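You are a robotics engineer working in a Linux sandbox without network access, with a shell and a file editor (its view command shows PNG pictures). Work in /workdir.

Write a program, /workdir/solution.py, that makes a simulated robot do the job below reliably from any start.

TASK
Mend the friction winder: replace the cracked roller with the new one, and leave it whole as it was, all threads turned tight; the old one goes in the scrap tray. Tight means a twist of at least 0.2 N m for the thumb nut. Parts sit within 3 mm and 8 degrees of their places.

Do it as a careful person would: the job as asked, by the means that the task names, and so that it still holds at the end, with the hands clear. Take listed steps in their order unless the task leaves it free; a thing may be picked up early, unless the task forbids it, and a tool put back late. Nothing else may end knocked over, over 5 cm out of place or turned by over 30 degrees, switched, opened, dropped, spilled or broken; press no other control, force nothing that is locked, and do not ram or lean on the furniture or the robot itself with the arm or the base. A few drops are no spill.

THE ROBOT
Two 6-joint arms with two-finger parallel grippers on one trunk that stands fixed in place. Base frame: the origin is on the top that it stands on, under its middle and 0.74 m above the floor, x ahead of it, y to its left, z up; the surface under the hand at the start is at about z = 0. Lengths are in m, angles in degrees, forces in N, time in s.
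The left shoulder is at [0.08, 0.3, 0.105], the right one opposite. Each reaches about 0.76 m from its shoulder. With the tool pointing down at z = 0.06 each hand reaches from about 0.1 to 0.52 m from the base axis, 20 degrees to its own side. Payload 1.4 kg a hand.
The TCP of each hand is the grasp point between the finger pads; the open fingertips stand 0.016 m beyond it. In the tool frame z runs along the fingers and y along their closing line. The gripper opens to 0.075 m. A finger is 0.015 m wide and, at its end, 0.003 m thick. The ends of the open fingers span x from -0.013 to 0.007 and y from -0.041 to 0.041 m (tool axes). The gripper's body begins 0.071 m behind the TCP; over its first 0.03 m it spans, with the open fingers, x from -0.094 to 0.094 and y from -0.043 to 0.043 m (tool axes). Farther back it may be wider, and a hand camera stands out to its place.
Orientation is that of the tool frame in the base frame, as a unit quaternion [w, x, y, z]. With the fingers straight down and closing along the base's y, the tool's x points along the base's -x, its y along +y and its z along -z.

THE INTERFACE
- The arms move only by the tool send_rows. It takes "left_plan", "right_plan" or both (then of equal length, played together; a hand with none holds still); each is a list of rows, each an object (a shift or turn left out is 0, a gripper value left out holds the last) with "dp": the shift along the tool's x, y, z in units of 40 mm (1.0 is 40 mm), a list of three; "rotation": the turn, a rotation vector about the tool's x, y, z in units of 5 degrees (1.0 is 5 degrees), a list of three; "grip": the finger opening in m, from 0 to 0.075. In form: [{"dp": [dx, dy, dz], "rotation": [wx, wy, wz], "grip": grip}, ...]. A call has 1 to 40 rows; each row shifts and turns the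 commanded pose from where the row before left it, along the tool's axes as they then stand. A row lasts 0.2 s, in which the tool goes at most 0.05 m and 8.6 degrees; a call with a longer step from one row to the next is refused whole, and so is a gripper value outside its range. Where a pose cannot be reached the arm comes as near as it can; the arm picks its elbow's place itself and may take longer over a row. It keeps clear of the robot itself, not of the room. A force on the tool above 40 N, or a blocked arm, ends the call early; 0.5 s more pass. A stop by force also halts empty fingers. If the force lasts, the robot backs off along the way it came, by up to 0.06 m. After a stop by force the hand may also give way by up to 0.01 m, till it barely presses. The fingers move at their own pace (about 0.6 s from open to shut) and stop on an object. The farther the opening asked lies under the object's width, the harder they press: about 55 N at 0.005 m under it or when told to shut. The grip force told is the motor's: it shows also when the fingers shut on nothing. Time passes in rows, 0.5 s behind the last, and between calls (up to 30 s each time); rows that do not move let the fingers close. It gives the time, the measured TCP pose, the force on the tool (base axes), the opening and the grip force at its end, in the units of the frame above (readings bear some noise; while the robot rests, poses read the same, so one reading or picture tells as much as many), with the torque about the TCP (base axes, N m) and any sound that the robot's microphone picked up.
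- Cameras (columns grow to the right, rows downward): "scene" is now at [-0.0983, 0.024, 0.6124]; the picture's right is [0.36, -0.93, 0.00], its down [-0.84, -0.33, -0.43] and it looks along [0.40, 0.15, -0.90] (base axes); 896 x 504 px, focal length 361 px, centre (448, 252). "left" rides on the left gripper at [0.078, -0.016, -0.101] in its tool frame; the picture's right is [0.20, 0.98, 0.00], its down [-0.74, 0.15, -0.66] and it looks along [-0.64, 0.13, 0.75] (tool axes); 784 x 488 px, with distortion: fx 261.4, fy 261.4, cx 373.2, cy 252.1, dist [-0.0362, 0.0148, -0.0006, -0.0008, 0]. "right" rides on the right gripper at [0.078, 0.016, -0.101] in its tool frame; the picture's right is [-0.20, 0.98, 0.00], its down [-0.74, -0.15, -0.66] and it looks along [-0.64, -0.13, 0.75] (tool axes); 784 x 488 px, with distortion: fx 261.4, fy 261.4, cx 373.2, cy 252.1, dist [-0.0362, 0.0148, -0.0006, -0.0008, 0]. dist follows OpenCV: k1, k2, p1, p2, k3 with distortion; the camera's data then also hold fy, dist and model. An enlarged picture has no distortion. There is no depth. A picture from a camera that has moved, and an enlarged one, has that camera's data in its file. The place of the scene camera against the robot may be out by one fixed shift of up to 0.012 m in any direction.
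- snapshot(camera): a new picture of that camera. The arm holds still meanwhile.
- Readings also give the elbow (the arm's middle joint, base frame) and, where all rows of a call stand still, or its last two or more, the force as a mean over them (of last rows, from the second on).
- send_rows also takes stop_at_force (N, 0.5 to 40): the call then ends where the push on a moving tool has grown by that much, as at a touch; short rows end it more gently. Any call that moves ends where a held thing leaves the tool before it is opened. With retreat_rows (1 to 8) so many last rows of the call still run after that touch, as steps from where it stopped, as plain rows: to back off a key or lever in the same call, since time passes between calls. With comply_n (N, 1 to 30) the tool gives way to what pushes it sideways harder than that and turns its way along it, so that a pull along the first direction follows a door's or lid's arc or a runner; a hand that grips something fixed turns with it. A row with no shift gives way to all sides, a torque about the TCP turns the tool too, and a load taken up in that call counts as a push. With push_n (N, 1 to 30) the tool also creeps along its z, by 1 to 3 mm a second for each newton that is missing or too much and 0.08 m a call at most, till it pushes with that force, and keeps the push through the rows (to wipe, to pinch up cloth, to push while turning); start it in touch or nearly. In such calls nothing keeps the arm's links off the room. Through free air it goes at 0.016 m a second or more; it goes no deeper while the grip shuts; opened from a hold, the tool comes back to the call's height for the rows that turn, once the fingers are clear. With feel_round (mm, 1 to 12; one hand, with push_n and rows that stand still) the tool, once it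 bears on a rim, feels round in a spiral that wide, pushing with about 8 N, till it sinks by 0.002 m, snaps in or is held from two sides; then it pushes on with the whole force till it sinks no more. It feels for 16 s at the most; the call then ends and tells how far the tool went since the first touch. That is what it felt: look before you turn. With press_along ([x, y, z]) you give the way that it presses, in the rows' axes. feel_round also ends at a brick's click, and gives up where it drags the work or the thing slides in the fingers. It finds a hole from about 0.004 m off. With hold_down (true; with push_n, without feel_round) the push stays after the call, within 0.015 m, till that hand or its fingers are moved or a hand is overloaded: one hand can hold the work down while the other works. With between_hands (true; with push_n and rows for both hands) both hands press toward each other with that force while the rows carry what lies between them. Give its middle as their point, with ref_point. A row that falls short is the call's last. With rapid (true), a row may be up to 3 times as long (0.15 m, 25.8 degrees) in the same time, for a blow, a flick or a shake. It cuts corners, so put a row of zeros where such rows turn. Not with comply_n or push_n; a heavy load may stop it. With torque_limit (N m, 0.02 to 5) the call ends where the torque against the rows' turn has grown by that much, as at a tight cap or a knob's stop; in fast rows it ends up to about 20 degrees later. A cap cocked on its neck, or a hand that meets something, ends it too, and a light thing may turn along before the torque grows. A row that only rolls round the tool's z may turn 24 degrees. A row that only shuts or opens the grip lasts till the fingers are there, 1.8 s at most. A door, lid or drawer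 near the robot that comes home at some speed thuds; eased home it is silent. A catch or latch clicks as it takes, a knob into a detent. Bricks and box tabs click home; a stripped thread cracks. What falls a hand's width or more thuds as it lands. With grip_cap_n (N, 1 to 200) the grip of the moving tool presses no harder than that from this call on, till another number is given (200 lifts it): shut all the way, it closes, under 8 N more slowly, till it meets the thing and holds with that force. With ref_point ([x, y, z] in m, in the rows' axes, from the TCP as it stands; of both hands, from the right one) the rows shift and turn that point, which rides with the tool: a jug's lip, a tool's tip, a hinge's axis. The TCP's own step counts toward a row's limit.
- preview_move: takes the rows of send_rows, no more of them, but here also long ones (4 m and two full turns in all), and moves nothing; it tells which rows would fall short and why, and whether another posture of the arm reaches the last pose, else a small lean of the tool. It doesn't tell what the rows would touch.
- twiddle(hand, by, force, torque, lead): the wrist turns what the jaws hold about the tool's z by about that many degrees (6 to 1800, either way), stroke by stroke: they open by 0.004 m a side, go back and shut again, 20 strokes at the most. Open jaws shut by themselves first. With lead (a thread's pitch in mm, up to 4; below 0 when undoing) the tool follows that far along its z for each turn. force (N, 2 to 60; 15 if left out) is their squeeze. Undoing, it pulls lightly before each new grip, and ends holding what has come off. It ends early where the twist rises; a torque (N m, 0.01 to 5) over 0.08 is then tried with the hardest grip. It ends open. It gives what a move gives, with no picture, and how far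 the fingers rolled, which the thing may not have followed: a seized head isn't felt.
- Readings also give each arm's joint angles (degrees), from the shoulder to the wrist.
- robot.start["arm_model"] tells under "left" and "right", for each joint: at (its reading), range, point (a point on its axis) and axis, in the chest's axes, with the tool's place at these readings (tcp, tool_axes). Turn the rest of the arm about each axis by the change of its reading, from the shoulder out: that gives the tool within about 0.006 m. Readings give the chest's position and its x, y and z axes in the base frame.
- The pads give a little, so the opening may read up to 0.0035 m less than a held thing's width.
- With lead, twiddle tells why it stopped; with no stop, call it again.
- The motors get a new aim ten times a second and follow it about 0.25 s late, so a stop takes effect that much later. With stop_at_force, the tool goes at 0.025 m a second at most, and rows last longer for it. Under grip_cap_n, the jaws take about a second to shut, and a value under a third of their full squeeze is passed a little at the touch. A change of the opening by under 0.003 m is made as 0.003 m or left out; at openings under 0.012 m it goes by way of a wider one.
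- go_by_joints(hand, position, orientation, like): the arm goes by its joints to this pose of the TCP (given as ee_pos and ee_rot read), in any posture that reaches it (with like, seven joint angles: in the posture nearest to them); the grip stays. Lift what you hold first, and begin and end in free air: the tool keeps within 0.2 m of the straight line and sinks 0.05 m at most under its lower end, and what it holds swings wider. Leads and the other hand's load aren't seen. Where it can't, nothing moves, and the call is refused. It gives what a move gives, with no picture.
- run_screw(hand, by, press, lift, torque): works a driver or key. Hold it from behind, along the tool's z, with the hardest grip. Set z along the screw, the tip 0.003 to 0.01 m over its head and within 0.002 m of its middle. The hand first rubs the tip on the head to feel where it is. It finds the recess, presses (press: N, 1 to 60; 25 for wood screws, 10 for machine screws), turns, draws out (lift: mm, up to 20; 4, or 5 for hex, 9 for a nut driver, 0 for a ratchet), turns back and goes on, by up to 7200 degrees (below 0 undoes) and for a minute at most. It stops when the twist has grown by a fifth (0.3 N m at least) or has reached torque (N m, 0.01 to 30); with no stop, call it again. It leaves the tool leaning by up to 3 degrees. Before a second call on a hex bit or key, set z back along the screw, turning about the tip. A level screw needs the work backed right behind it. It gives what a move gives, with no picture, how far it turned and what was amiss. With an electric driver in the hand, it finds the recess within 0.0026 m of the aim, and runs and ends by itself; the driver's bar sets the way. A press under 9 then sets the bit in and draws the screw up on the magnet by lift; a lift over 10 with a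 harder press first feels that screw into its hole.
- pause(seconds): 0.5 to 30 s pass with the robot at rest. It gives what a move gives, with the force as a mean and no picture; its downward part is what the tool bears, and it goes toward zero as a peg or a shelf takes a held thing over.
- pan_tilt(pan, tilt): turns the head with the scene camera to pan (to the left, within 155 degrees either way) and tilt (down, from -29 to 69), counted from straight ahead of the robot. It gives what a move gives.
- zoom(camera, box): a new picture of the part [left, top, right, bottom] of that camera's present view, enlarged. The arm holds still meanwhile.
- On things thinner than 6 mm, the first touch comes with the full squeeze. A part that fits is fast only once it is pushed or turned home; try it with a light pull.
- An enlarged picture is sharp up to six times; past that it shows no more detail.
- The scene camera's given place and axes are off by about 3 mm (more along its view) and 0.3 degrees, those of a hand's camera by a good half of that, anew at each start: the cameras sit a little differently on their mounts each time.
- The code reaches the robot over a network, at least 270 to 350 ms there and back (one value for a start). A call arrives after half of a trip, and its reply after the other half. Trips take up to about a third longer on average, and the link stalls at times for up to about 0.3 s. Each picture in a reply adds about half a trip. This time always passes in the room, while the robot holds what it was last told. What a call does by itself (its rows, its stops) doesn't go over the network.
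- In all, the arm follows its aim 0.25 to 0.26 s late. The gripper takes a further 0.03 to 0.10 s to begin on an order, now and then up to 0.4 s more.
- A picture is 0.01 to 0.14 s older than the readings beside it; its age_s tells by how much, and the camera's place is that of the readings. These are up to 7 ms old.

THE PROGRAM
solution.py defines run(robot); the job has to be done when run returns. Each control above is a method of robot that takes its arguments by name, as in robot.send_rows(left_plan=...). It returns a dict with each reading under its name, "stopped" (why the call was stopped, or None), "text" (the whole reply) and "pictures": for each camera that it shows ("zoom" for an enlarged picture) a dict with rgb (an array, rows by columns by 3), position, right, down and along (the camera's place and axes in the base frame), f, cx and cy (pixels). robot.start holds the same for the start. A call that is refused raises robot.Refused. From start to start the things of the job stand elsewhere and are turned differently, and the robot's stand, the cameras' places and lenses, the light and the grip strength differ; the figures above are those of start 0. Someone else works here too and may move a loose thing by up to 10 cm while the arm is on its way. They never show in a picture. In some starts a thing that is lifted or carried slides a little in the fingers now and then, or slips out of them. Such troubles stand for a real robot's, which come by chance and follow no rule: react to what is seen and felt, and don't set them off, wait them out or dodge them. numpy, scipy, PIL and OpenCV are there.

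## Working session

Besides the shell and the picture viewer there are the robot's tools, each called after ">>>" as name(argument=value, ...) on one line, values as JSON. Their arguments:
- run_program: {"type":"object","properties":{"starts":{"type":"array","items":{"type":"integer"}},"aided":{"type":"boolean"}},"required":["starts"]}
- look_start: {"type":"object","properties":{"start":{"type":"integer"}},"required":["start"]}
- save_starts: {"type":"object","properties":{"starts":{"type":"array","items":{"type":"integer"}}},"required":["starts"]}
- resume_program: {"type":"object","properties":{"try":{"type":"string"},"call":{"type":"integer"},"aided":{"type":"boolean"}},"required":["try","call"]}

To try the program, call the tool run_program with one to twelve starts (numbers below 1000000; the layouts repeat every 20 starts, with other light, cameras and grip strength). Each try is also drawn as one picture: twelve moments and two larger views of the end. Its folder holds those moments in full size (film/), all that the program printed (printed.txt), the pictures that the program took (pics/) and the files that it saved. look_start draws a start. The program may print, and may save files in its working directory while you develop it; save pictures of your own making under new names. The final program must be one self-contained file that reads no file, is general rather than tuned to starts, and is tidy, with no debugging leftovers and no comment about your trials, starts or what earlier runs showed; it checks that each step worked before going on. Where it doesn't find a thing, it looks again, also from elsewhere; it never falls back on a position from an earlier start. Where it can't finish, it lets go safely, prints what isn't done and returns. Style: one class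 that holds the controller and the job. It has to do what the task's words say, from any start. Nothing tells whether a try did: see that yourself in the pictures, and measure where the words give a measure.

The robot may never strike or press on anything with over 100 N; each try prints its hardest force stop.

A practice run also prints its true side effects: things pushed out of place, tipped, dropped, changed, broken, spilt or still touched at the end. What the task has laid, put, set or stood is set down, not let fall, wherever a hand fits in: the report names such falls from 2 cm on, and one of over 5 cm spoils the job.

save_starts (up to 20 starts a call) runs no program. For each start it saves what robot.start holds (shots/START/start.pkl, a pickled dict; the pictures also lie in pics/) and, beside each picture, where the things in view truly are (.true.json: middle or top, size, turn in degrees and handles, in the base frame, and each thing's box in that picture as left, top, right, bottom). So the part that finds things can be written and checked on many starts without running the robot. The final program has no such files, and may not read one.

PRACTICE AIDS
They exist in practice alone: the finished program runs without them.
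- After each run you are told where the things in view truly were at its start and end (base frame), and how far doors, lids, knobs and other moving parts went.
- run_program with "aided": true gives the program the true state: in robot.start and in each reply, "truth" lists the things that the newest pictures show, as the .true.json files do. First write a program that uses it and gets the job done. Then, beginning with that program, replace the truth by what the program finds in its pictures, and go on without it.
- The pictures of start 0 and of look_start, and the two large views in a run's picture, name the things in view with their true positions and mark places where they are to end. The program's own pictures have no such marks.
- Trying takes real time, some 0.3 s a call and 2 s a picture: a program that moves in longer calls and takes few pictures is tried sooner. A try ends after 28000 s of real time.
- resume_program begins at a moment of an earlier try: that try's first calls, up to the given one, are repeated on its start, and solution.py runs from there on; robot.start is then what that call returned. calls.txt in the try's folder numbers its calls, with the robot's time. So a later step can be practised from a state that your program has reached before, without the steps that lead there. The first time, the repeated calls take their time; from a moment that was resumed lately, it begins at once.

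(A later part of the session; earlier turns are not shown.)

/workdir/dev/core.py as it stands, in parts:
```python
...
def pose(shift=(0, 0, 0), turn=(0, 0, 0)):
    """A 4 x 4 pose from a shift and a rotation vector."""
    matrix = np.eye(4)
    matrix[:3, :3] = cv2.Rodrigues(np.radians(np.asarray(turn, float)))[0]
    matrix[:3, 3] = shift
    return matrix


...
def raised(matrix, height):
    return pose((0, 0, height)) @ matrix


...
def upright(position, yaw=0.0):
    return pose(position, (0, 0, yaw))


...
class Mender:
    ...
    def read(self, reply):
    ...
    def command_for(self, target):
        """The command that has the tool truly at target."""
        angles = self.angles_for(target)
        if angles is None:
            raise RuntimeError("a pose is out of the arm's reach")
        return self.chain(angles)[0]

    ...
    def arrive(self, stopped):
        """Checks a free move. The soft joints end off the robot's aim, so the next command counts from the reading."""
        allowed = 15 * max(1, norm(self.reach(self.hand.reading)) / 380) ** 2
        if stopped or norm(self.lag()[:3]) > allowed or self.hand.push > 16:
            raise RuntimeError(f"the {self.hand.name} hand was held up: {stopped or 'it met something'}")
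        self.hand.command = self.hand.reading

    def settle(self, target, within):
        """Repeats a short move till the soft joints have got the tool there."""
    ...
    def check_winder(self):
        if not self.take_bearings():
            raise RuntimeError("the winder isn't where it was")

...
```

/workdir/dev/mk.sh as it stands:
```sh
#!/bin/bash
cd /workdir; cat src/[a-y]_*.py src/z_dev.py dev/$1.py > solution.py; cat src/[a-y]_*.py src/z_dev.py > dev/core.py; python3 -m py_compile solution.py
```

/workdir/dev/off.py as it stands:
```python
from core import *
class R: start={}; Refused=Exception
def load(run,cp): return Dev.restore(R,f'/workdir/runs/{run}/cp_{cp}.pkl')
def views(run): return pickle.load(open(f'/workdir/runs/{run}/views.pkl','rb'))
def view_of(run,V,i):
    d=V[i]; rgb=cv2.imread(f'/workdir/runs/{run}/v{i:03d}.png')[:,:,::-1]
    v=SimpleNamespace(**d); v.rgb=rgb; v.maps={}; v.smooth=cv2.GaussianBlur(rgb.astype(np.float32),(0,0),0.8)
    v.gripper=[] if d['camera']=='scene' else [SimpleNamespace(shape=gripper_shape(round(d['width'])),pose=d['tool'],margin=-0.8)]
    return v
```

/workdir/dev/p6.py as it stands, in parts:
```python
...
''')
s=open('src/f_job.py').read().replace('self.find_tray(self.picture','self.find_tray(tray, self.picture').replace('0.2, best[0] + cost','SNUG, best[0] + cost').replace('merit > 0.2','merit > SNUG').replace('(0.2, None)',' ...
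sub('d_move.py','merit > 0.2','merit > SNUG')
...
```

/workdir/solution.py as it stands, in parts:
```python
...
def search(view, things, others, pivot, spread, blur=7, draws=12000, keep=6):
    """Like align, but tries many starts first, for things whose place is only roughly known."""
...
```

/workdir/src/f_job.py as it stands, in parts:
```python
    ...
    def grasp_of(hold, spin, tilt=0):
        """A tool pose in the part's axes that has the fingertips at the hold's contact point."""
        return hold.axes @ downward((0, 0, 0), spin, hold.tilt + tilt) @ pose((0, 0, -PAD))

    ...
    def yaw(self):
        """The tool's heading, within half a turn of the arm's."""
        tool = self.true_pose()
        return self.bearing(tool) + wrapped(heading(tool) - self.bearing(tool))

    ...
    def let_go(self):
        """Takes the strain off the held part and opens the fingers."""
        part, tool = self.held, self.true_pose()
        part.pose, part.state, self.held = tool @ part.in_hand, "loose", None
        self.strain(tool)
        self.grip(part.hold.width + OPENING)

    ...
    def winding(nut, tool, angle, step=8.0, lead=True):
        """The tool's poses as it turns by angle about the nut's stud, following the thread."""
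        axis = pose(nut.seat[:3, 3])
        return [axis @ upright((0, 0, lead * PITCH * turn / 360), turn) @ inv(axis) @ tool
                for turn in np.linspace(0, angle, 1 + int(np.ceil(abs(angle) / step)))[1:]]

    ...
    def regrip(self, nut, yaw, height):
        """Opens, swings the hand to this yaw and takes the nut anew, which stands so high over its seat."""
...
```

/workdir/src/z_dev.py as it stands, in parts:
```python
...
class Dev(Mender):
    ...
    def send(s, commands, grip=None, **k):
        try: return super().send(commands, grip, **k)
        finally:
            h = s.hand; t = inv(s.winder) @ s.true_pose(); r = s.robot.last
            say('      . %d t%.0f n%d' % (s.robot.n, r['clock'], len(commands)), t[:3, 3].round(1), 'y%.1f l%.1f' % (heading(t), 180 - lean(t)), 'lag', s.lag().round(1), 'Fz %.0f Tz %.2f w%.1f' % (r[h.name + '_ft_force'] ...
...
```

View /workdir/runs/032_start74/film.png

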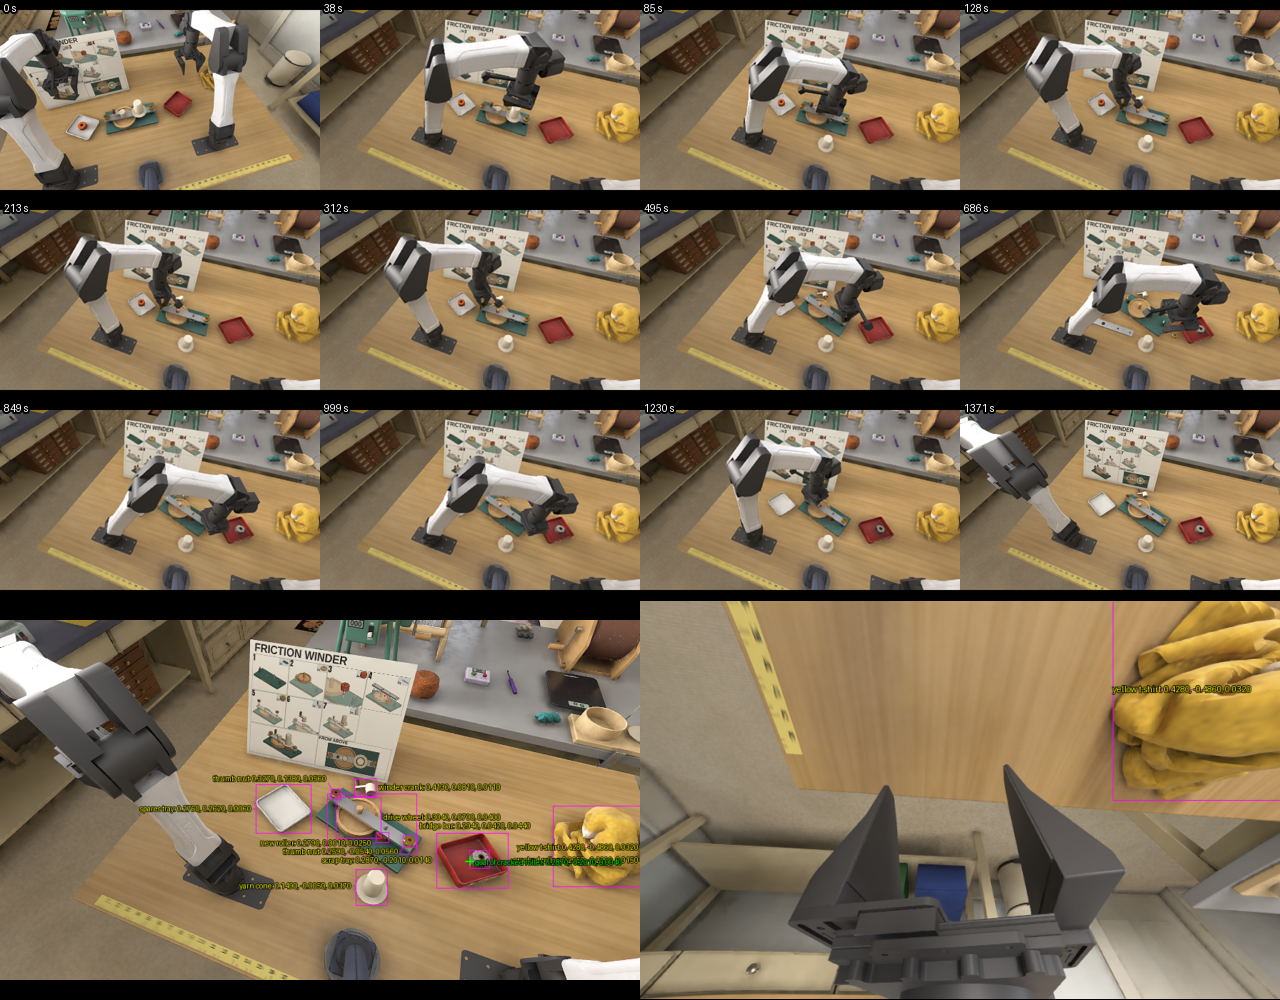

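```bash
cd /workdir; sed -n '/def regrip/,/def unscrew/p' runs/024_start54/solution.py; sed -n '/def let_go/,/def back_off/p' runs/024_start54/solution.py; sed -n '/def regrip/,/def unscrew/p' runs/029_start66/solution.py; cat > dev/sw.py <<'E'
import re,sys,glob,numpy as np
pat=re.compile(r'\. (\d+) t(\d+) n(\d+) \[(.*?)\] y(\S+) l(\S+) lag \[(.*?)\] Fz (\S+) Tz (\S+) w(\S+)')
for b in sys.argv[1:]:
  for d in sorted(glob.glob(f'runs/{b}*')):
    rows=[]
    for l in open(d+'/log.txt'):
        m=pat.search(l)
        if m: rows.append(dict(c=int(m[1]),n=int(m[3]),p=np.array(m[4].split(),float),y=float(m[5]),lag=np.array(m[7].split(),float),Tz=float(m[9]),w=float(m[10])))
    out={1:[],-1:[]}
    for a,o,s in zip(rows,rows[1:],rows[2:]):
        if 22<a['w']<27 and o['w']>36 and abs(abs(o['p'][1])-102)<6 and abs(o['p'][0])<6 and o['p'][2]<85 and abs((s['y']-o['y']+180)%360-180)>25:
            out[int(np.sign(o['p'][1]))].append((o['p'][2],s['p'][2],a['p'][2]-o['p'][2],abs(s['Tz']),abs(s['lag'][5]),np.hypot(*s['lag'][:2]),o['y']))
    print(d[5:],*['| %+d n%d zopen %.1f zend %.1f sag %.1f Tz %.2f lagyaw %.1f lagxy %.1f'%(k,len(v),*np.min(v,0)[:2],*np.max(v,0)[2:6]) for k,v in out.items() if v])
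E
python3 dev/sw.py 024 029 032
```

```text
    def regrip(self, nut, yaw, height):
        """Opens, swings the hand to this yaw and takes the nut anew, which stands so high over its seat."""
        self.let_go()
        nut.pose = raised(nut.seat, height)
        tool = upright(nut.pose[:3, 3]) @ self.grasp_of(nut, yaw, 0)
        path = self.winding(nut, tool, self.yaw() - yaw, 15.0, False)
        self.send([self.chain(self.angles_for(at))[0] for at in path[::-1] + [tool] * 2], rapid=True)
        self.hand.command = self.hand.reading
        self.take_bearings()
        self.settle(tool, 1.1)
        self.close_on(nut)

    def unscrew(self, nut):
    def let_go(self):
        """Takes the strain off the held part and opens the fingers."""
        part, tool = self.held, self.true_pose()
        part.pose, part.state, self.held = tool @ part.in_hand, "loose", None
        self.strain(tool)
        self.grip(part.width + OPENING)

    def back_off(self, part):
    def regrip(self, nut, yaw, height):
        """Opens, swings the hand to this yaw and takes the nut anew, which stands so high over its seat."""
        self.let_go()
        nut.pose = raised(nut.seat, height)
        tool = upright(nut.pose[:3, 3]) @ self.grasp_of(nut.hold, yaw)
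        path = self.winding(nut, tool, self.yaw() - yaw, 15.0, False)
        self.arrive(self.send([self.command_for(at) for at in path[::-1] + [tool] * 2], rapid=True))
        self.check_winder()
        self.settle(tool, 1.1)
        self.close_on(nut)

    def unscrew(self, nut):
024_start41 | +1 n24 zopen 67.0 zend 67.3 sag 0.8 Tz 0.07 lagyaw 0.8 lagxy 3.7 | -1 n24 zopen 67.8 zend 67.2 sag 0.1 Tz 0.08 lagyaw 0.6 lagxy 2.0
024_start42 | +1 n24 zopen 66.9 zend 67.0 sag 0.8 Tz 0.08 lagyaw 0.7 lagxy 4.1 | -1 n24 zopen 67.2 zend 66.7 sag 1.0 Tz 0.05 lagyaw 0.7 lagxy 3.1
024_start43 | +1 n24 zopen 66.8 zend 67.2 sag 1.4 Tz 0.08 lagyaw 0.9 lagxy 3.3 | -1 n24 zopen 66.7 zend 66.2 sag 0.9 Tz 0.10 lagyaw 0.5 lagxy 1.9
024_start44 | +1 n24 zopen 66.9 zend 66.8 sag 0.5 Tz 0.07 lagyaw 0.6 lagxy 3.5 | -1 n24 zopen 67.0 zend 65.6 sag 0.7 Tz 0.08 lagyaw 0.6 lagxy 2.1
024_start45 | +1 n24 zopen 66.3 zend 66.6 sag 1.0 Tz 0.08 lagyaw 0.5 lagxy 2.8 | -1 n24 zopen 66.6 zend 66.2 sag 0.9 Tz 0.07 lagyaw 0.5 lagxy 2.6
024_start47 | +1 n24 zopen 67.0 zend 66.8 sag 0.3 Tz 0.07 lagyaw 0.7 lagxy 3.2 | -1 n24 zopen 67.4 zend 66.8 sag 0.3 Tz 0.09 lagyaw 0.5 lagxy 2.7
024_start49 | +1 n24 zopen 67.6 zend 66.4 sag 0.7 Tz 0.08 lagyaw 0.7 lagxy 2.4 | -1 n24 zopen 66.5 zend 64.8 sag 1.4 Tz 0.06 lagyaw 1.4 lagxy 27.5
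024_start50 | +1 n12 zopen 67.3 zend 65.5 sag 0.5 Tz 0.12 lagyaw 0.9 lagxy 3.0 | -1 n12 zopen 67.3 zend 65.7 sag 0.2 Tz 0.10 lagyaw 0.5 lagxy 1.7
024_start54 | +1 n24 zopen 66.9 zend 66.8 sag 0.3 Tz 0.08 lagyaw 0.7 lagxy 2.4 | -1 n24 zopen 65.9 zend 66.5 sag 0.7 Tz 0.09 lagyaw 0.7 lagxy 1.7
024_start55 | +1 n24 zopen 67.2 zend 67.7 sag 0.5 Tz 0.08 lagyaw 0.7 lagxy 3.4 | -1 n24 zopen 67.4 zend 67.8 sag 0.3 Tz 0.06 lagyaw 0.7 lagxy 2.2
024_start56 | +1 n24 zopen 67.0 zend 66.0 sag 0.7 Tz 0.07 lagyaw 0.7 lagxy 2.7 | -1 n24 zopen 66.6 zend 65.7 sag 0.2 Tz 0.06 lagyaw 0.4 lagxy 1.9
024_start58 | +1 n24 zopen 66.6 zend 67.1 sag 1.0 Tz 0.09 lagyaw 0.5 lagxy 1.6 | -1 n24 zopen 66.7 zend 66.3 sag 0.6 Tz 0.09 lagyaw 0.5 lagxy 1.5
029_start65 | +1 n24 zopen 66.8 zend 67.7 sag 0.6 Tz 0.06 lagyaw 0.7 lagxy 3.1 | -1 n24 zopen 65.8 zend 65.0 sag 1.8 Tz 0.08 lagyaw 0.8 lagxy 2.0
029_start66 | +1 n24 zopen 66.1 zend 66.5 sag 0.5 Tz 0.10 lagyaw 0.5 lagxy 3.5 | -1 n24 zopen 66.1 zend 64.9 sag 1.7 Tz 0.07 lagyaw 0.4 lagxy 2.3
029_start68 | +1 n24 zopen 66.7 zend 67.3 sag 0.2 Tz 0.06 lagyaw 0.4 lagxy 2.6 | -1 n24 zopen 67.6 zend 67.0 sag 1.0 Tz 0.07 lagyaw 0.7 lagxy 2.8
029_start69 | +1 n24 zopen 67.0 zend 67.8 sag 0.9 Tz 0.08 lagyaw 0.8 lagxy 2.9 | -1 n24 zopen 66.9 zend 65.9 sag 0.5 Tz 0.05 lagyaw 0.5 lagxy 2.0
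029_start72 | +1 n24 zopen 66.1 zend 67.1 sag 0.4 Tz 0.10 lagyaw 0.6 lagxy 3.0 | -1 n24 zopen 65.4 zend 64.3 sag 1.9 Tz 0.09 lagyaw 0.6 lagxy 1.6
029_start73 | +1 n24 zopen 66.1 zend 64.5 sag 0.7 Tz 0.08 lagyaw 0.9 lagxy 4.5 | -1 n24 zopen 67.3 zend 65.1 sag 1.2 Tz 0.07 lagyaw 0.7 lagxy 2.2
029_start77 | +1 n24 zopen 66.8 zend 66.1 sag 1.2 Tz 0.09 lagyaw 0.6 lagxy 3.3 | -1 n24 zopen 67.5 zend 67.4 sag 0.2 Tz 0.11 lagyaw 0.8 lagxy 2.4
029_start79 | +1 n24 zopen 67.0 zend 66.2 sag 0.9 Tz 0.09 lagyaw 0.8 lagxy 3.3 | -1 n24 zopen 65.7 zend 65.3 sag 1.1 Tz 0.09 lagyaw 0.7 lagxy 3.2
032_start74 | +1 n24 zopen 67.4 zend 66.5 sag 0.3 Tz 0.06 lagyaw 0.8 lagxy 2.4 | -1 n23 zopen 63.6 zend 62.4 sag 2.9 Tz 1.12 lagyaw 6.6 lagxy 12.8
032_start76 | +1 n24 zopen 66.8 zend 67.8 sag 0.9 Tz 0.09 lagyaw 0.6 lagxy 3.0 | -1 n23 zopen 66.2 zend 65.5 sag 1.5 Tz 0.09 lagyaw 1.5 lagxy 5.6
```

```bash
cd /workdir; cat dev/o7.py; n=$(grep -n "MISHAP the crank" runs/032_start74/log.txt | head -1 | cut -d: -f1); sed -n "$((n-6)),$((n+24))p" runs/032_start74/log.txt | cut -c1-240; ls runs/032_start74/*.pkl; grep -n "lag \[ *-\?[0-9][0-9]\." runs/024_start49/log.txt | head -3 | cut -c1-200
```

```text
import sys; sys.path.insert(0,'dev')
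from off import *
for run,name in [a.split(':') for a in sys.argv[1:]]:
    m=load(run,'fail_'+name.replace(' ','_')); p=m.parts[name]; m.failed=[]
    print('=====',run,name,p.state,p.pose[:3,3].round(0),'lean %.0f'%lean(p.pose),'reach %.0f bearing %.0f'%(norm(m.reach(p.pose)),m.bearing(p.pose)), 'axis',p.pose[:3,2])
    trees={n:cKDTree(place(q.pose,q.shape.cloud)) for n,q in m.parts.items() if q.state!='lost' and q is not p}; trees['walls']=cKDTree(m.walls); trees['stand']=cKDTree(STAND)
    out=[]
    for cost,hold,g in m.grasps(p):
        tool=p.pose@g; pts=place(tool,gripper_shape(round(hold.width+OPENING)).cloud)
        gaps={n:m.gap(t,pts) for n,t in trees.items()}; k=min(gaps,key=gaps.get)
        r=(m.room(tool),m.room(raised(tool,15))); a=m.angles_for(tool)
        out.append((min(gaps[k]/10,1+(pts[:,2].min()-.5)/3,min(r)/5),'cost %.2f w%.0f reach %.0f head %.0f lean %.0f gap %s %.1f z %.1f room %.1f %.1f %s'%(cost,hold.width,norm(m.reach(tool)),heading(tool),180-lean(tool),k,gaps[k],pts[:,2].min(),*r,None if a is None else a.round())))
    print(len(out))
    for o in sorted(out,key=first)[::-1][:7]: print('%.2f'%o[0],o[1])
fit crank
 fetch crank
  reach_for crank
      . 676 t1281 n21 [50.6 96.3 68.6] y-70.1 l4.5 lag [-4.   1.6 -6.1  0.4  1.  -0.7] Fz 2 Tz 0.01 w28.4 
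   take_bearings True a v127 0.88 n1057 [-0.8 -0.4  0.9 -0.1 -0.3  0.2] 
   locate crank False s v128 0.14 n148 [ 4.4 -3.6  0.1  0.3 -0.9  6.7] 
MISHAP the crank isn't where it was
recover
      . 679 t1284 n5 [ 51.2  98.4 111.8] y-69.2 l3.7 lag [-0.9 -0.9  2.7 -0.3 -0.4 -0.6] Fz 2 Tz -0.04 w28.4 
      . 680 t1288 n12 [-19.5  56.8 172. ] y-12.5 l5.6 lag [-0.4 -0.1 -2.   0.4  0.4 -0.1] Fz -3 Tz 0.01 w50.5 
 take_bearings True a v129 0.86 n1530 [ 0.5 -0.1 -0.  -0.1 -0.   0.1] 
fit crank
 fetch crank
  seek crank
      . 682 t1290 n4 [  4.5  66.1 189.7] y-19.0 l9.5 lag [ 3.3 -0.1  0.3 -0.4 -0.4  0. ] Fz -1 Tz 0.04 w74.9 
   take_bearings True a v130 0.85 n1535 [ 0.1  0.9  0.2 -0.1 -0.1 -0.1] 
   find_tray False False v131 [0. 0.] 0
   spot crank
      . 685 t1294 n5 [ 10.3  98.7 165.5] y-13.8 l5.8 lag [-1.7 -0.2 -4.   0.5  0.6  0. ] Fz 3 Tz 0.04 w74.9 
    take_bearings True a v132 0.85 n1567 [-0.2  0.6 -0.3  0.  -0.  -0.1] 
    find_tray False False v133 [0. 0.] 0
    identify crank
    -> v134 merit 0.96 score 0.70 ['23(l90) 0.55/0.70', '12(l90) 0.55/0.70', '13(l90) 0.55/0.69', '22(l90) 0.28/0.49']  39s
MISHAP the hand can't get at the crank
recover
      . 689 t1327 n5 [ 10.6  98.3 207.9] y-13.4 l10.4 lag [-0.5  0.1  2.4 -0.4 -0.1 -0.4] Fz -2 Tz 0.03 w74.9 
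      . 690 t1330 n7 [-20.7  58.4 174.2] y-12.3 l5.6 lag [ 0.2 -2.  -4.3  0.5  0.4 -0.3] Fz 2 Tz 0.04 w50.2 
 take_bearings True a v135 0.86 n1531 [ 0.2 -1.4  0.2  0.   0.1  0.2] 
fit crank
 fetch crank
MISHAP the hand can't get at the crank
runs/032_start74/cp_00.pkl
runs/032_start74/cp_01.pkl
runs/032_start74/cp_02.pkl
runs/032_start74/cp_03.pkl
runs/032_start74/cp_04.pkl
runs/032_start74/cp_05.pkl
runs/032_start74/cp_06.pkl
runs/032_start74/cp_07.pkl
runs/032_start74/cp_08.pkl
runs/032_start74/cp_09.pkl
runs/032_start74/cp_10.pkl
runs/032_start74/cp_11.pkl
runs/032_start74/cp_12.pkl
runs/032_start74/views.pkl
219:      . 191 t375 n14 [  14.8 -124.8   76.9] y-150.6 l6.3 lag [-15.5  22.7  -7.7   5.3   3.4   0.3] Fz 1 Tz 0.02 w39.2 
221:      . 193 t379 n8 [  12.9 -122.6   76.5] y-151.1 l6.3 lag [-13.6  20.6  -7.3   5.    3.8   0.8] Fz -0 Tz 0.06 w38.9 
224:      . 194 t380 n4 [   2.7 -102.8  113.8] y-150.7 l1.0 lag [ 10.8 -19.6   7.   -5.6  -2.9  -0.2] Fz 0 Tz -0.02 w39.2 
```

```bash
cd /workdir; cp runs/032_start74/cp_12.pkl runs/032_start74/cp_fail_crank.pkl; python3 dev/o7.py 032_start74:crank; sed -n 208,220p runs/024_start49/log.txt | cut -c1-200
```

```text
===== 032_start74 crank loose [390.  52.  10.] lean 87 reach 413 bearing -37 axis [0.92 0.38 0.05]
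180
0.09 cost 4.48 w14 reach 409 head 22 lean 17 gap walls 1.0 z -2.2 room 50.1 46.9 [ 25.  24. 100.  38.  90.  49.]
0.07 cost 3.07 w14 reach 413 head 22 lean 20 gap walls 0.7 z -2.2 room 16.9 14.0 [17. 48. 67. 71. 69. 37.]
0.07 cost 3.48 w14 reach 414 head 22 lean 8 gap walls 0.7 z -1.1 room 11.4 8.2 [24. 49. 61. 77. 86. 47.]
0.06 cost 3.96 w14 reach 410 head 22 lean 11 gap walls 0.6 z -1.2 room 40.1 37.0 [22. 31. 91. 48. 82. 45.]
0.05 cost 4.48 w14 reach 412 head 22 lean 14 gap walls 0.5 z -1.8 room 31.5 28.5 [ 30.  35.  83.  56. 100.  52.]
0.05 cost 3.46 w14 reach 407 head 22 lean 11 gap walls 0.5 z -2.1 room 40.6 37.5 [22. 30. 92. 47. 82. 45.]
0.05 cost 3.46 w14 reach 409 head 22 lean 5 gap walls 0.5 z -0.4 room 22.5 19.5 [26. 40. 74. 65. 93. 49.]
      . 180 t353 n14 [ -2.9 -98.1  64.8] y-148.7 l1.2 lag [ 3.1 -3.7  3.  -0.7 -1.1 -1.4] Fz -0 Tz 0.05 w40.0 
  take_bearings False a v34 0.07 n697 [-0.3  1.  -0.8  0.3 -0.2 -0.1] s v34 0.11 n649 [ 1.3  1.9  0.7 -0.  -1.1  4.6] 
      . 182 t356 n2 [ -2.6 -98.3  65.3] y-150.4 l1.2 lag [ 2.7 -3.5  2.5 -1.  -0.8  0.3] Fz 0 Tz 0.08 w40.0 
      . 183 t357 n2 [ -2.8 -98.7  65.7] y-150.7 l1.2 lag [ 2.9 -3.1  2.1 -1.  -0.5  0.6] Fz -0 Tz -0.06 w40.0 
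      . 184 t358 n2 [ -1.8 -98.2  66.4] y-150.2 l1.1 lag [ 1.9 -3.6  1.5 -0.9 -0.5  0.2] Fz -2 Tz -0.01 w40.0 
      . 185 t360 n2 [ -1.7 -98.1  67.7] y-150.0 l0.8 lag [ 1.8 -3.7  0.2 -0.7 -0.4 -0.1] Fz -2 Tz -0.01 w40.0 
      . 186 t361 n2 [ -1.8 -98.3  68.2] y-150.0 l0.8 lag [ 1.9 -3.5 -0.3 -0.7 -0.5 -0.1] Fz -2 Tz 0.01 w40.0 
      . 187 t362 n2 [ -3.8 -94.4  68.1] y-149.7 l1.8 lag [ 2.  -3.9 -0.1 -1.  -0.3 -0.2] Fz 1 Tz -0.06 w24.4 
      . 188 t368 n24 [ -3.9 -97.2  70.3] y28.3 l1.3 lag [  7.9 -12.1  -2.1  -2.7  -1.4   2.1] Fz 2 Tz -0.07 w24.4 
      . 189 t370 n4 [ -4.9 -96.7  70.2] y27.5 l1.4 lag [ 1.  -0.5  0.1 -0.1  0.1  0.7] Fz 0 Tz 0.07 w24.4 
      . 190 t371 n2 [  -0.4 -102.7   73.7] y27.5 l0.8 lag [-3.7  5.4 -3.1  1.1  1.3  0.7] Fz -0 Tz -0.01 w39.6 
      . 191 t375 n14 [  14.8 -124.8   76.9] y-150.6 l6.3 lag [-15.5  22.7  -7.7   5.3   3.4   0.3] Fz 1 Tz 0.02 w39.2 
  take_bearings False a v35 0.08 n654 [-1.3  2.3  1.2 -0.4  0.3 -0.3] s v35 0.10 n606 [-1.6  1.4  0.1 -1.1 -0.9  5.3] 
```

View /workdir/runs/032_start74/v133.png

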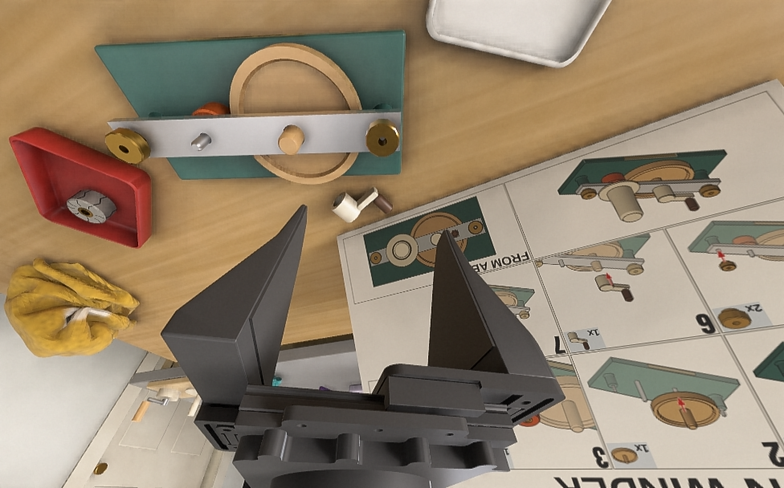

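```bash
cd /workdir; python3 - <<'E'
p='src/f_job.py'; s=open(p).read()
old=s[s.index("    def regrip("):s.index("        self.check_winder()\n        self.settle(tool, 1.1)")]
new='''    def regrip(self, nut, yaw, height):
        """Opens, swings to this yaw well above the bar and takes the nut anew, which stands so high over its seat."""
        self.let_go()
        nut.pose = raised(nut.seat, height)
        tool = upright(nut.pose[:3, 3]) @ self.grasp_of(nut.hold, yaw)
        path = self.winding(nut, raised(tool, 10), self.yaw() - yaw, 15.0, False)[::-1] + [raised(tool, 7)]
        self.arrive(self.send([self.command_for(at) for at in path[:1] + path + [tool] * 2], rapid=True))
'''
s=s.replace(old,new); open(p,'w').write(s)
E
dev/mk.sh y6
```

```text
(no output)
```

>>> run_program(starts=[74,76,62,97])

```text
start 74: the program ran to its end; ended at 1410 s after 758 calls; force stops 0; side effects: none; picture: runs/033_start74/film.png
truly, at the start (base frame, m): drive wheel middle [0.27, 0.07, 0.04], turned -90.0 degrees; new roller middle [0.276, 0.262, 0.015], turned -122.0 degrees; bridge bar middle [0.27, 0.04, 0.044], turned -90.0 degrees; thumb nut middle [0.27, 0.142, 0.056], turned -90.0 degrees; thumb nut middle [0.27, -0.062, 0.056], turned -90.0 degrees; winder crank middle [0.27, 0.084, 0.077], turned -90.0 degrees; yarn cone middle [0.27, -0.004, 0.086], turned -90.0 degrees; winder scrap top [0.287, -0.201, 0.004], turned -54.0 degrees; leaflet middle [0.53, 0.242, 0.133], turned -86.0 degrees; spares tray middle [0.276, 0.262, 0.006], turned -122.0 degrees; scrap tray middle [0.287, -0.201, 0.014], turned -54.0 degrees; yellow t-shirt middle [0.428, -0.486, 0.032], its own corners (two of the hem, then the upper outer ends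) [[0.349, -0.49, 0.001], [0.421, -0.482, 0.001], [0.477, -0.584, 0.001], [0.373, -0.409, 0.001]], the middle of its top edge [0.512, -0.508, 0.005], 20% lying open; winder base middle [0.27, 0.04, 0.032], turned -90.0 degrees; yarn guide middle [0.787, 0.192, 0.224], slid to -0.0 (shut 0.0, open 0.012)
truly, at the end (base frame, m): drive wheel middle [0.269, 0.07, 0.04], turned -90.0 degrees; bridge bar middle [0.27, 0.039, 0.044], turned -89.0 degrees; thumb nut middle [0.269, 0.142, 0.056], turned 72.0 degrees; thumb nut middle [0.27, -0.062, 0.056], turned -53.0 degrees; winder crank middle [0.269, 0.084, 0.077], turned -90.0 degrees; yarn cone middle [0.27, -0.004, 0.086], turned -2.0 degrees; cracked roller middle [0.296, -0.217, 0.015], turned -67.0 degrees; winder scrap top [0.287, -0.201, 0.004], turned -54.0 degrees; yellow t-shirt middle [0.428, -0.486, 0.032], its own corners (two of the hem, then the upper outer ends) [[0.349, -0.49, 0.001], [0.421, -0.482, 0.001], [0.477, -0.584, 0.001], [0.373, -0.409, 0.001]], the middle of its top edge [0.512, -0.508, 0.005], 20% lying open; spares tray middle [0.276, 0.262, 0.006], turned -122.0 degrees; scrap tray middle [0.287, -0.201, 0.014], turned -54.0 degrees
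truly, parts that move: yarn guide slides from 0 (shut) to 12 (open) mm: -0 at the start, -0 to -0 on the way, -0 at the end
The winder is mended.

start 76: the program ran to its end; ended at 1389 s after 728 calls; force stops 0; side effects: none; picture: runs/033_start76/film.png
truly, at the start (base frame, m): drive wheel middle [0.22, 0.17, 0.04], turned -90.0 degrees; new roller middle [0.186, 0.366, 0.015], turned -95.0 degrees; bridge bar middle [0.22, 0.14, 0.044], turned -90.0 degrees; thumb nut middle [0.22, 0.242, 0.056], turned -90.0 degrees; thumb nut middle [0.22, 0.038, 0.056], turned -90.0 degrees; winder crank middle [0.22, 0.184, 0.077], turned -90.0 degrees; yarn cone middle [0.22, 0.096, 0.086], turned -90.0 degrees; winder scrap top [0.157, -0.132, 0.004], turned -70.0 degrees; yellow t-shirt middle [0.378, -0.386, 0.032], its own corners (two of the hem, then the upper outer ends) [[0.299, -0.39, 0.001], [0.371, -0.382, 0.001], [0.427, -0.484, 0.001], [0.323, -0.309, 0.001]], the middle of its top edge [0.462, -0.408, 0.005], 20% lying open; leaflet middle [0.48, 0.291, 0.133], turned -107.0 degrees; spares tray middle [0.186, 0.366, 0.006], turned -95.0 degrees; winder base middle [0.22, 0.14, 0.032], turned -90.0 degrees; scrap tray middle [0.157, -0.132, 0.014], turned -70.0 degrees; mini skein middle [0.81, -0.3, 0.037], turned -70.0 degrees
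truly, at the end (base frame, m): drive wheel middle [0.218, 0.17, 0.04], turned -89.0 degrees; new roller middle [0.219, 0.096, 0.025], turned 128.0 degrees; bridge bar middle [0.218, 0.141, 0.044], turned -89.0 degrees; thumb nut middle [0.217, 0.242, 0.056], turned 70.0 degrees; thumb nut middle [0.219, 0.038, 0.056], turned 58.0 degrees; winder crank middle [0.218, 0.184, 0.077], turned -90.0 degrees; yarn cone middle [0.219, 0.097, 0.086], turned -104.0 degrees; cracked roller middle [0.16, -0.137, 0.015], turned -76.0 degrees; winder scrap top [0.157, -0.132, 0.004], turned -70.0 degrees; spares tray middle [0.186, 0.366, 0.006], turned -95.0 degrees; yellow t-shirt middle [0.378, -0.386, 0.032], its own corners (two of the hem, then the upper outer ends) [[0.299, -0.39, 0.001], [0.371, -0.382, 0.001], [0.427, -0.484, 0.001], [0.323, -0.309, 0.001]], the middle of its top edge [0.462, -0.408, 0.005], 20% lying open; scrap tray middle [0.157, -0.132, 0.014], turned -70.0 degrees; winder base middle [0.218, 0.14, 0.032], turned -89.0 degrees; leaflet middle [0.48, 0.291, 0.133], turned -107.0 degrees
The winder is mended.

start 62: the program ran to its end; ended at 1359 s after 734 calls; force stops 0; side effects: none; picture: runs/033_start62/film.png
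truly, at the start (base frame, m): drive wheel middle [0.27, 0.17, 0.04], turned -90.0 degrees; new roller middle [0.236, 0.369, 0.015], turned -116.0 degrees; bridge bar middle [0.27, 0.14, 0.044], turned -90.0 degrees; thumb nut middle [0.27, 0.242, 0.056], turned -90.0 degrees; thumb nut middle [0.27, 0.038, 0.056], turned -90.0 degrees; winder crank middle [0.27, 0.184, 0.077], turned -90.0 degrees; yarn cone middle [0.27, 0.096, 0.086], turned -90.0 degrees; cracked roller middle [0.27, 0.097, 0.025], turned -90.0 degrees; winder scrap top [0.279, -0.128, 0.004], turned -119.0 degrees; yellow t-shirt middle [0.428, -0.386, 0.032], its own corners (two of the hem, then the upper outer ends) [[0.349, -0.39, 0.001], [0.421, -0.382, 0.001], [0.477, -0.484, 0.001], [0.373, -0.309, 0.001]], the middle of its top edge [0.512, -0.408, 0.005], 20% lying open; leaflet middle [0.53, 0.301, 0.133], turned -87.0 degrees; spares tray middle [0.236, 0.369, 0.006], turned -116.0 degrees; winder base middle [0.27, 0.14, 0.032], turned -90.0 degrees; scrap tray middle [0.279, -0.128, 0.014], turned -119.0 degrees
truly, at the end (base frame, m): drive wheel middle [0.268, 0.169, 0.04], turned -89.0 degrees; bridge bar middle [0.268, 0.14, 0.044], turned -89.0 degrees; thumb nut middle [0.267, 0.241, 0.056], turned 76.0 degrees; thumb nut middle [0.27, 0.037, 0.056], turned 64.0 degrees; winder crank middle [0.268, 0.183, 0.077], turned -91.0 degrees; yarn cone middle [0.269, 0.096, 0.086], turned -89.0 degrees; cracked roller middle [0.283, -0.135, 0.015], turned -66.0 degrees; winder scrap top [0.279, -0.128, 0.004], turned -119.0 degrees; spares tray middle [0.236, 0.369, 0.006], turned -116.0 degrees; yellow t-shirt middle [0.428, -0.386, 0.032], its own corners (two of the hem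, then the upper outer ends) [[0.349, -0.39, 0.001], [0.421, -0.382, 0.001], [0.477, -0.484, 0.001], [0.373, -0.309, 0.001]], the middle of its top edge [0.512, -0.408, 0.005], 20% lying open; winder base middle [0.268, 0.139, 0.032], turned -89.0 degrees
The winder is mended.

start 97: the program ran to its end; ended at 884 s after 436 calls; force stops 0; side effects: none; picture: runs/033_start97/film.png
truly, at the start (base frame, m): drive wheel middle [0.27, 0.17, 0.04], turned -90.0 degrees; new roller middle [0.268, 0.359, 0.015], turned -70.0 degrees; bridge bar middle [0.27, 0.14, 0.044], turned -90.0 degrees; thumb nut middle [0.27, 0.242, 0.056], turned -90.0 degrees; thumb nut middle [0.27, 0.038, 0.056], turned -90.0 degrees; winder crank middle [0.27, 0.184, 0.077], turned -90.0 degrees; yarn cone middle [0.27, 0.096, 0.086], turned -90.0 degrees; winder scrap top [0.238, -0.109, 0.004], turned -81.0 degrees; yellow t-shirt middle [0.428, -0.386, 0.032], its own corners (two of the hem, then the upper outer ends) [[0.349, -0.39, 0.001], [0.421, -0.382, 0.001], [0.477, -0.484, 0.001], [0.373, -0.309, 0.001]], the middle of its top edge [0.512, -0.408, 0.005], 20% lying open; leaflet middle [0.517, 0.359, 0.133], turned -92.0 degrees; spares tray middle [0.268, 0.359, 0.006], turned -70.0 degrees; winder base middle [0.27, 0.14, 0.032], turned -90.0 degrees; scrap tray middle [0.238, -0.109, 0.014], turned -81.0 degrees; yarn guide middle [0.787, 0.292, 0.224], slid to -0.0 (shut 0.0, open 0.012)
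truly, at the end (base frame, m): drive wheel middle [0.269, 0.169, 0.04], turned -89.0 degrees; new roller middle [0.269, 0.096, 0.025], turned -174.0 degrees; bridge bar middle [0.436, -0.088, 0.004], turned 61.0 degrees; thumb nut middle [0.344, 0.404, 0.008], turned 100.0 degrees; thumb nut middle [0.334, -0.029, 0.008], turned -48.0 degrees; winder crank middle [0.375, 0.047, 0.022], turned 60.0 degrees; yarn cone middle [0.15, 0.087, 0.037], turned -105.0 degrees; cracked roller middle [0.243, -0.114, 0.015], turned -67.0 degrees; winder scrap top [0.238, -0.109, 0.004], turned -81.0 degrees; spares tray middle [0.268, 0.359, 0.006], turned -70.0 degrees; yellow t-shirt middle [0.428, -0.386, 0.032], its own corners (two of the hem, then the upper outer ends) [[0.349, -0.39, 0.001], [0.421, -0.382, 0.001], [0.477, -0.484, 0.001], [0.373, -0.309, 0.001]], the middle of its top edge [0.512, -0.408, 0.005], 20% lying open; leaflet middle [0.517, 0.359, 0.133], turned -92.0 degrees; winder base middle [0.269, 0.14, 0.032], turned -89.0 degrees
truly, parts that move: yarn guide slides from 0 (shut) to 12 (open) mm: -0 at the start, -0 to -0 on the way, -0 at the end
Mishap: the bar isn't where it was.
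Mishap: the hand can't get at the bar.
Mishap: the hand can't get at the bar.
Mishap: the hand can't get at the bar.
Mishap: the hand can't get at the bar.
Mishap: the hand can't get at the bar.
Mishap: the hand can't get at the bar.
Mishap: the hand can't get at the bar.
Giving up, as the same step failed again and again. Not done: fit the bar, fit the cone-end nut, fit the crank-end nut, fit the crank, fit the cone
```

```bash
cd /workdir; python3 dev/sw.py 033; r=runs/033_start97; n=$(grep -n "^park bar" $r/log.txt | head -1 | cut -d: -f1); sed -n "$((n+14)),$((n+32))p" $r/log.txt | cut -c1-200;  n=$(grep -n "MISHAP the bar" $r/log.txt | head -1 | cut -d: -f1); sed -n "$((n-6)),$((n+24))p" $r/log.txt | cut -c1-200; ls $r/cp*; cp $(ls $r/cp_[0-9]* | tail -1) $r/cp_fail_bar.pkl; python3 dev/o7.py 033_start97:bar
```

```text
033_start62 | +1 n24 zopen 66.6 zend 67.5 sag 1.1 Tz 0.04 lagyaw 0.6 lagxy 2.3 | -1 n24 zopen 67.2 zend 67.6 sag 0.6 Tz 0.06 lagyaw 0.8 lagxy 2.7
033_start74 | +1 n24 zopen 67.0 zend 65.8 sag 0.3 Tz 0.08 lagyaw 0.6 lagxy 1.8 | -1 n24 zopen 67.2 zend 66.3 sag 0.5 Tz 0.04 lagyaw 0.5 lagxy 2.7
033_start76 | +1 n24 zopen 66.9 zend 68.2 sag 0.2 Tz 0.08 lagyaw 0.5 lagxy 2.1 | -1 n24 zopen 66.8 zend 67.4 sag 1.5 Tz 0.06 lagyaw 0.5 lagxy 2.2
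033_start97 | +1 n12 zopen 67.0 zend 66.0 sag 0.8 Tz 0.08 lagyaw 0.7 lagxy 2.3 | -1 n12 zopen 67.9 zend 67.6 sag 0.1 Tz 0.03 lagyaw 0.3 lagxy 1.7
      . 303 t613 n2 [-0.3 -3.6 85. ] y-90.0 l1.1 lag [ 0.4 -0.   6.6 -0.6 -0.6 -0.1] Fz -2 Tz -0.04 w29.4 
      . 304 t614 n2 [-0.6 -3.4 90.1] y-90.0 l1.0 lag [ 0.7 -0.2  6.5 -0.5 -0.5 -0.1] Fz -2 Tz 0.00 w29.4 
      . 305 t615 n1 [ 0. -3. 87.] y-90.0 l1.4 lag [-0.6 -0.4  3.  -0.3 -0.2  0. ] Fz -2 Tz 0.02 w29.4 
  take_bearings True a v52 0.96 n496 [-0.1 -0.6  0.   0.   0.2  0.1] 
 check_grasp  a v53 0.95 n311 [-0.1 -0.2 -0.3  0.   0.2  0.1] 
      . 308 t623 n23 [ 146.8 -133.8   33.7] y59.7 l0.5 lag [ 1.3 -3.2 -1.1 -0.2  0.3  0.2] Fz 1 Tz -0.01 w29.4 
 check_grasp  a v54 0.99 n311 [ 0.1  0.  -0.1 -0.   0.  -0. ] 
 set_down bar
      . 310 t625 n2 [ 147.4 -136.2   24.2] y59.9 l0.7 lag [ 0.7 -0.8  1.  -0.7 -0.6 -0.1] Fz -1 Tz 0.00 w29.4 
  lower
      . 311 t627 n3 [ 148.8 -138.    18.4] y59.8 l0.2 lag [-0.8  1.   1.7 -0.1  0.  -0. ] Fz 0 Tz 0.00 w29.4 
      . 312 t628 n2 [ 148.7 -138.    18.2] y59.8 l0.2 lag [-0.8  1.  -2.1 -0.1  0.  -0. ] Fz 2 Tz 0.10 w29.4 
      . 313 t629 n2 [ 148.6 -137.9   18.1] y59.8 l0.3 lag [-0.7  0.9 -5.9 -0.   0.1 -0. ] Fz 5 Tz 0.06 w29.4 
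      . 314 t630 n2 [ 148.6 -138.5   18.3] y59.8 l0.3 lag [-0.   0.6 -0.2 -0.  -0.   0. ] Fz -1 Tz 0.00 w29.4 
      . 315 t632 n2 [ 149.8 -139.5   18.2] y59.8 l0.7 lag [-1.2  1.7 -0.   0.4  0.2 -0. ] Fz 0 Tz -0.03 w44.5 
      . 316 t634 n4 [ 151.3 -141.4   39.3] y59.8 l1.2 lag [-1.4  2.   4.1  0.5  0.2 -0. ] Fz -1 Tz -0.02 w44.5 
  locate bar True s v55 0.99 n497 [-0.1  0.2  1.3  0.3  0.5 -0. ] 
CHECKPOINT 06 317
scrap cracked roller
fit bar
 fetch bar
  reach_for bar
      . 403 t800 n22 [ 149.7 -139.2   51. ] y59.5 l0.3 lag [-0.7  1.7 -6.9  0.6  0.7  0.4] Fz 2 Tz -0.02 w44.8 
   take_bearings True a v80 0.73 n1098 [ 1.1  2.1  0.8 -0.3 -0.1  0.4] 
   locate bar False s v81 0.00 n497 [-0.2  1.2  0.1  0.   0.   0.4] 
MISHAP the bar isn't where it was
recover
      . 406 t804 n5 [ 148.9 -140.4   94.9] y59.4 l5.1 lag [ 3.1  1.   1.6 -0.1 -0.6  0.6] Fz -1 Tz 0.05 w44.8 
      . 407 t809 n20 [ -0.   59.4 172.2] y-15.9 l5.6 lag [ 0.1  0.6 -2.   0.5  0.4 -0. ] Fz 1 Tz 0.03 w49.8 
 take_bearings True a v82 0.89 n1279 [-1.5  0.4 -0.7  0.1 -0.2 -0.6] 
fit bar
 fetch bar
  seek bar
      . 409 t814 n13 [ 86.8 -87.7 190. ] y-40.2 l19.9 lag [ 2.5 -3.5 -0.  -0.  -0.2 -0.5] Fz -2 Tz 0.00 w74.9 
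   take_bearings False a v83 0.99 n62 [-0.3 -0.8 -0.1  0.3 -0.   0.1] 
   find_tray False False v84 [263. 366.] 20
   spot bar
      . 412 t817 n4 [  73.7 -111.1  192.6] y-44.9 l20.0 lag [-2.4  0.5  0.1 -0.   0.   0.3] Fz -2 Tz 0.02 w74.9 
    take_bearings False a v85 0.94 n59 [-0.4 -0.9 -0.   0.4 -0.   0.2] 
    find_tray False False v86 [263. 366.] 20
    identify bar
    -> v87 merit 1.28 score 0.97 ['6(l10) 0.75/0.97', '0(l0) 0.97/0.97', '8(l10) 0.82/0.97', '4(l28) 0.45/0.97']  9s
MISHAP the hand can't get at the bar
recover
      . 416 t832 n5 [  72.5 -110.   236.8] y-45.2 l24.6 lag [ 1.3 -1.1  0.7 -0.1 -0.5  0.2] Fz -2 Tz 0.02 w74.9 
      . 417 t837 n16 [  1.4  59.5 173.5] y-16.3 l6.0 lag [-1.3  0.5 -3.2  0.7  0.7  0.3] Fz 1 Tz -0.06 w49.8 
 take_bearings True a v88 0.90 n1281 [ 0.1 -0.5 -0.1 -0.   0.1  0.1] 
fit bar
 fetch bar
MISHAP the hand can't get at the bar
runs/033_start97/cp_00.pkl
runs/033_start97/cp_01.pkl
runs/033_start97/cp_02.pkl
runs/033_start97/cp_03.pkl
runs/033_start97/cp_04.pkl
runs/033_start97/cp_05.pkl
runs/033_start97/cp_06.pkl
runs/033_start97/cp_07.pkl
runs/033_start97/cp_08.pkl
runs/033_start97/cp_09.pkl
===== 033_start97 bar loose [422. -87.   2.] lean 1 reach 530 bearing -47 axis [-0.01  0.01  1.  ]
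198
-18.00 cost 2.25 w30 reach 524 head 61 lean 40 gap base 30.0 z 1.0 room -90.0 -90.0 None
-18.00 cost 2.25 w30 reach 515 head 61 lean 40 gap base 30.0 z 0.9 room -90.0 -90.0 None
-18.00 cost 2.25 w30 reach 521 head 61 lean 40 gap walls 2.4 z -2.1 room -90.0 -90.0 None
-18.00 cost 2.25 w30 reach 511 head 61 lean 40 gap walls 3.7 z -2.2 room -90.0 -90.0 None
-18.00 cost 2.25 w30 reach 511 head -119 lean 40 gap base 30.0 z 0.9 room -90.0 -90.0 None
-18.00 cost 2.25 w30 reach 521 head -119 lean 40 gap base 30.0 z 1.0 room -90.0 -90.0 None
-18.00 cost 2.16 w30 reach 552 head 61 lean 40 gap walls 2.7 z 1.2 room -90.0 -90.0 None
```

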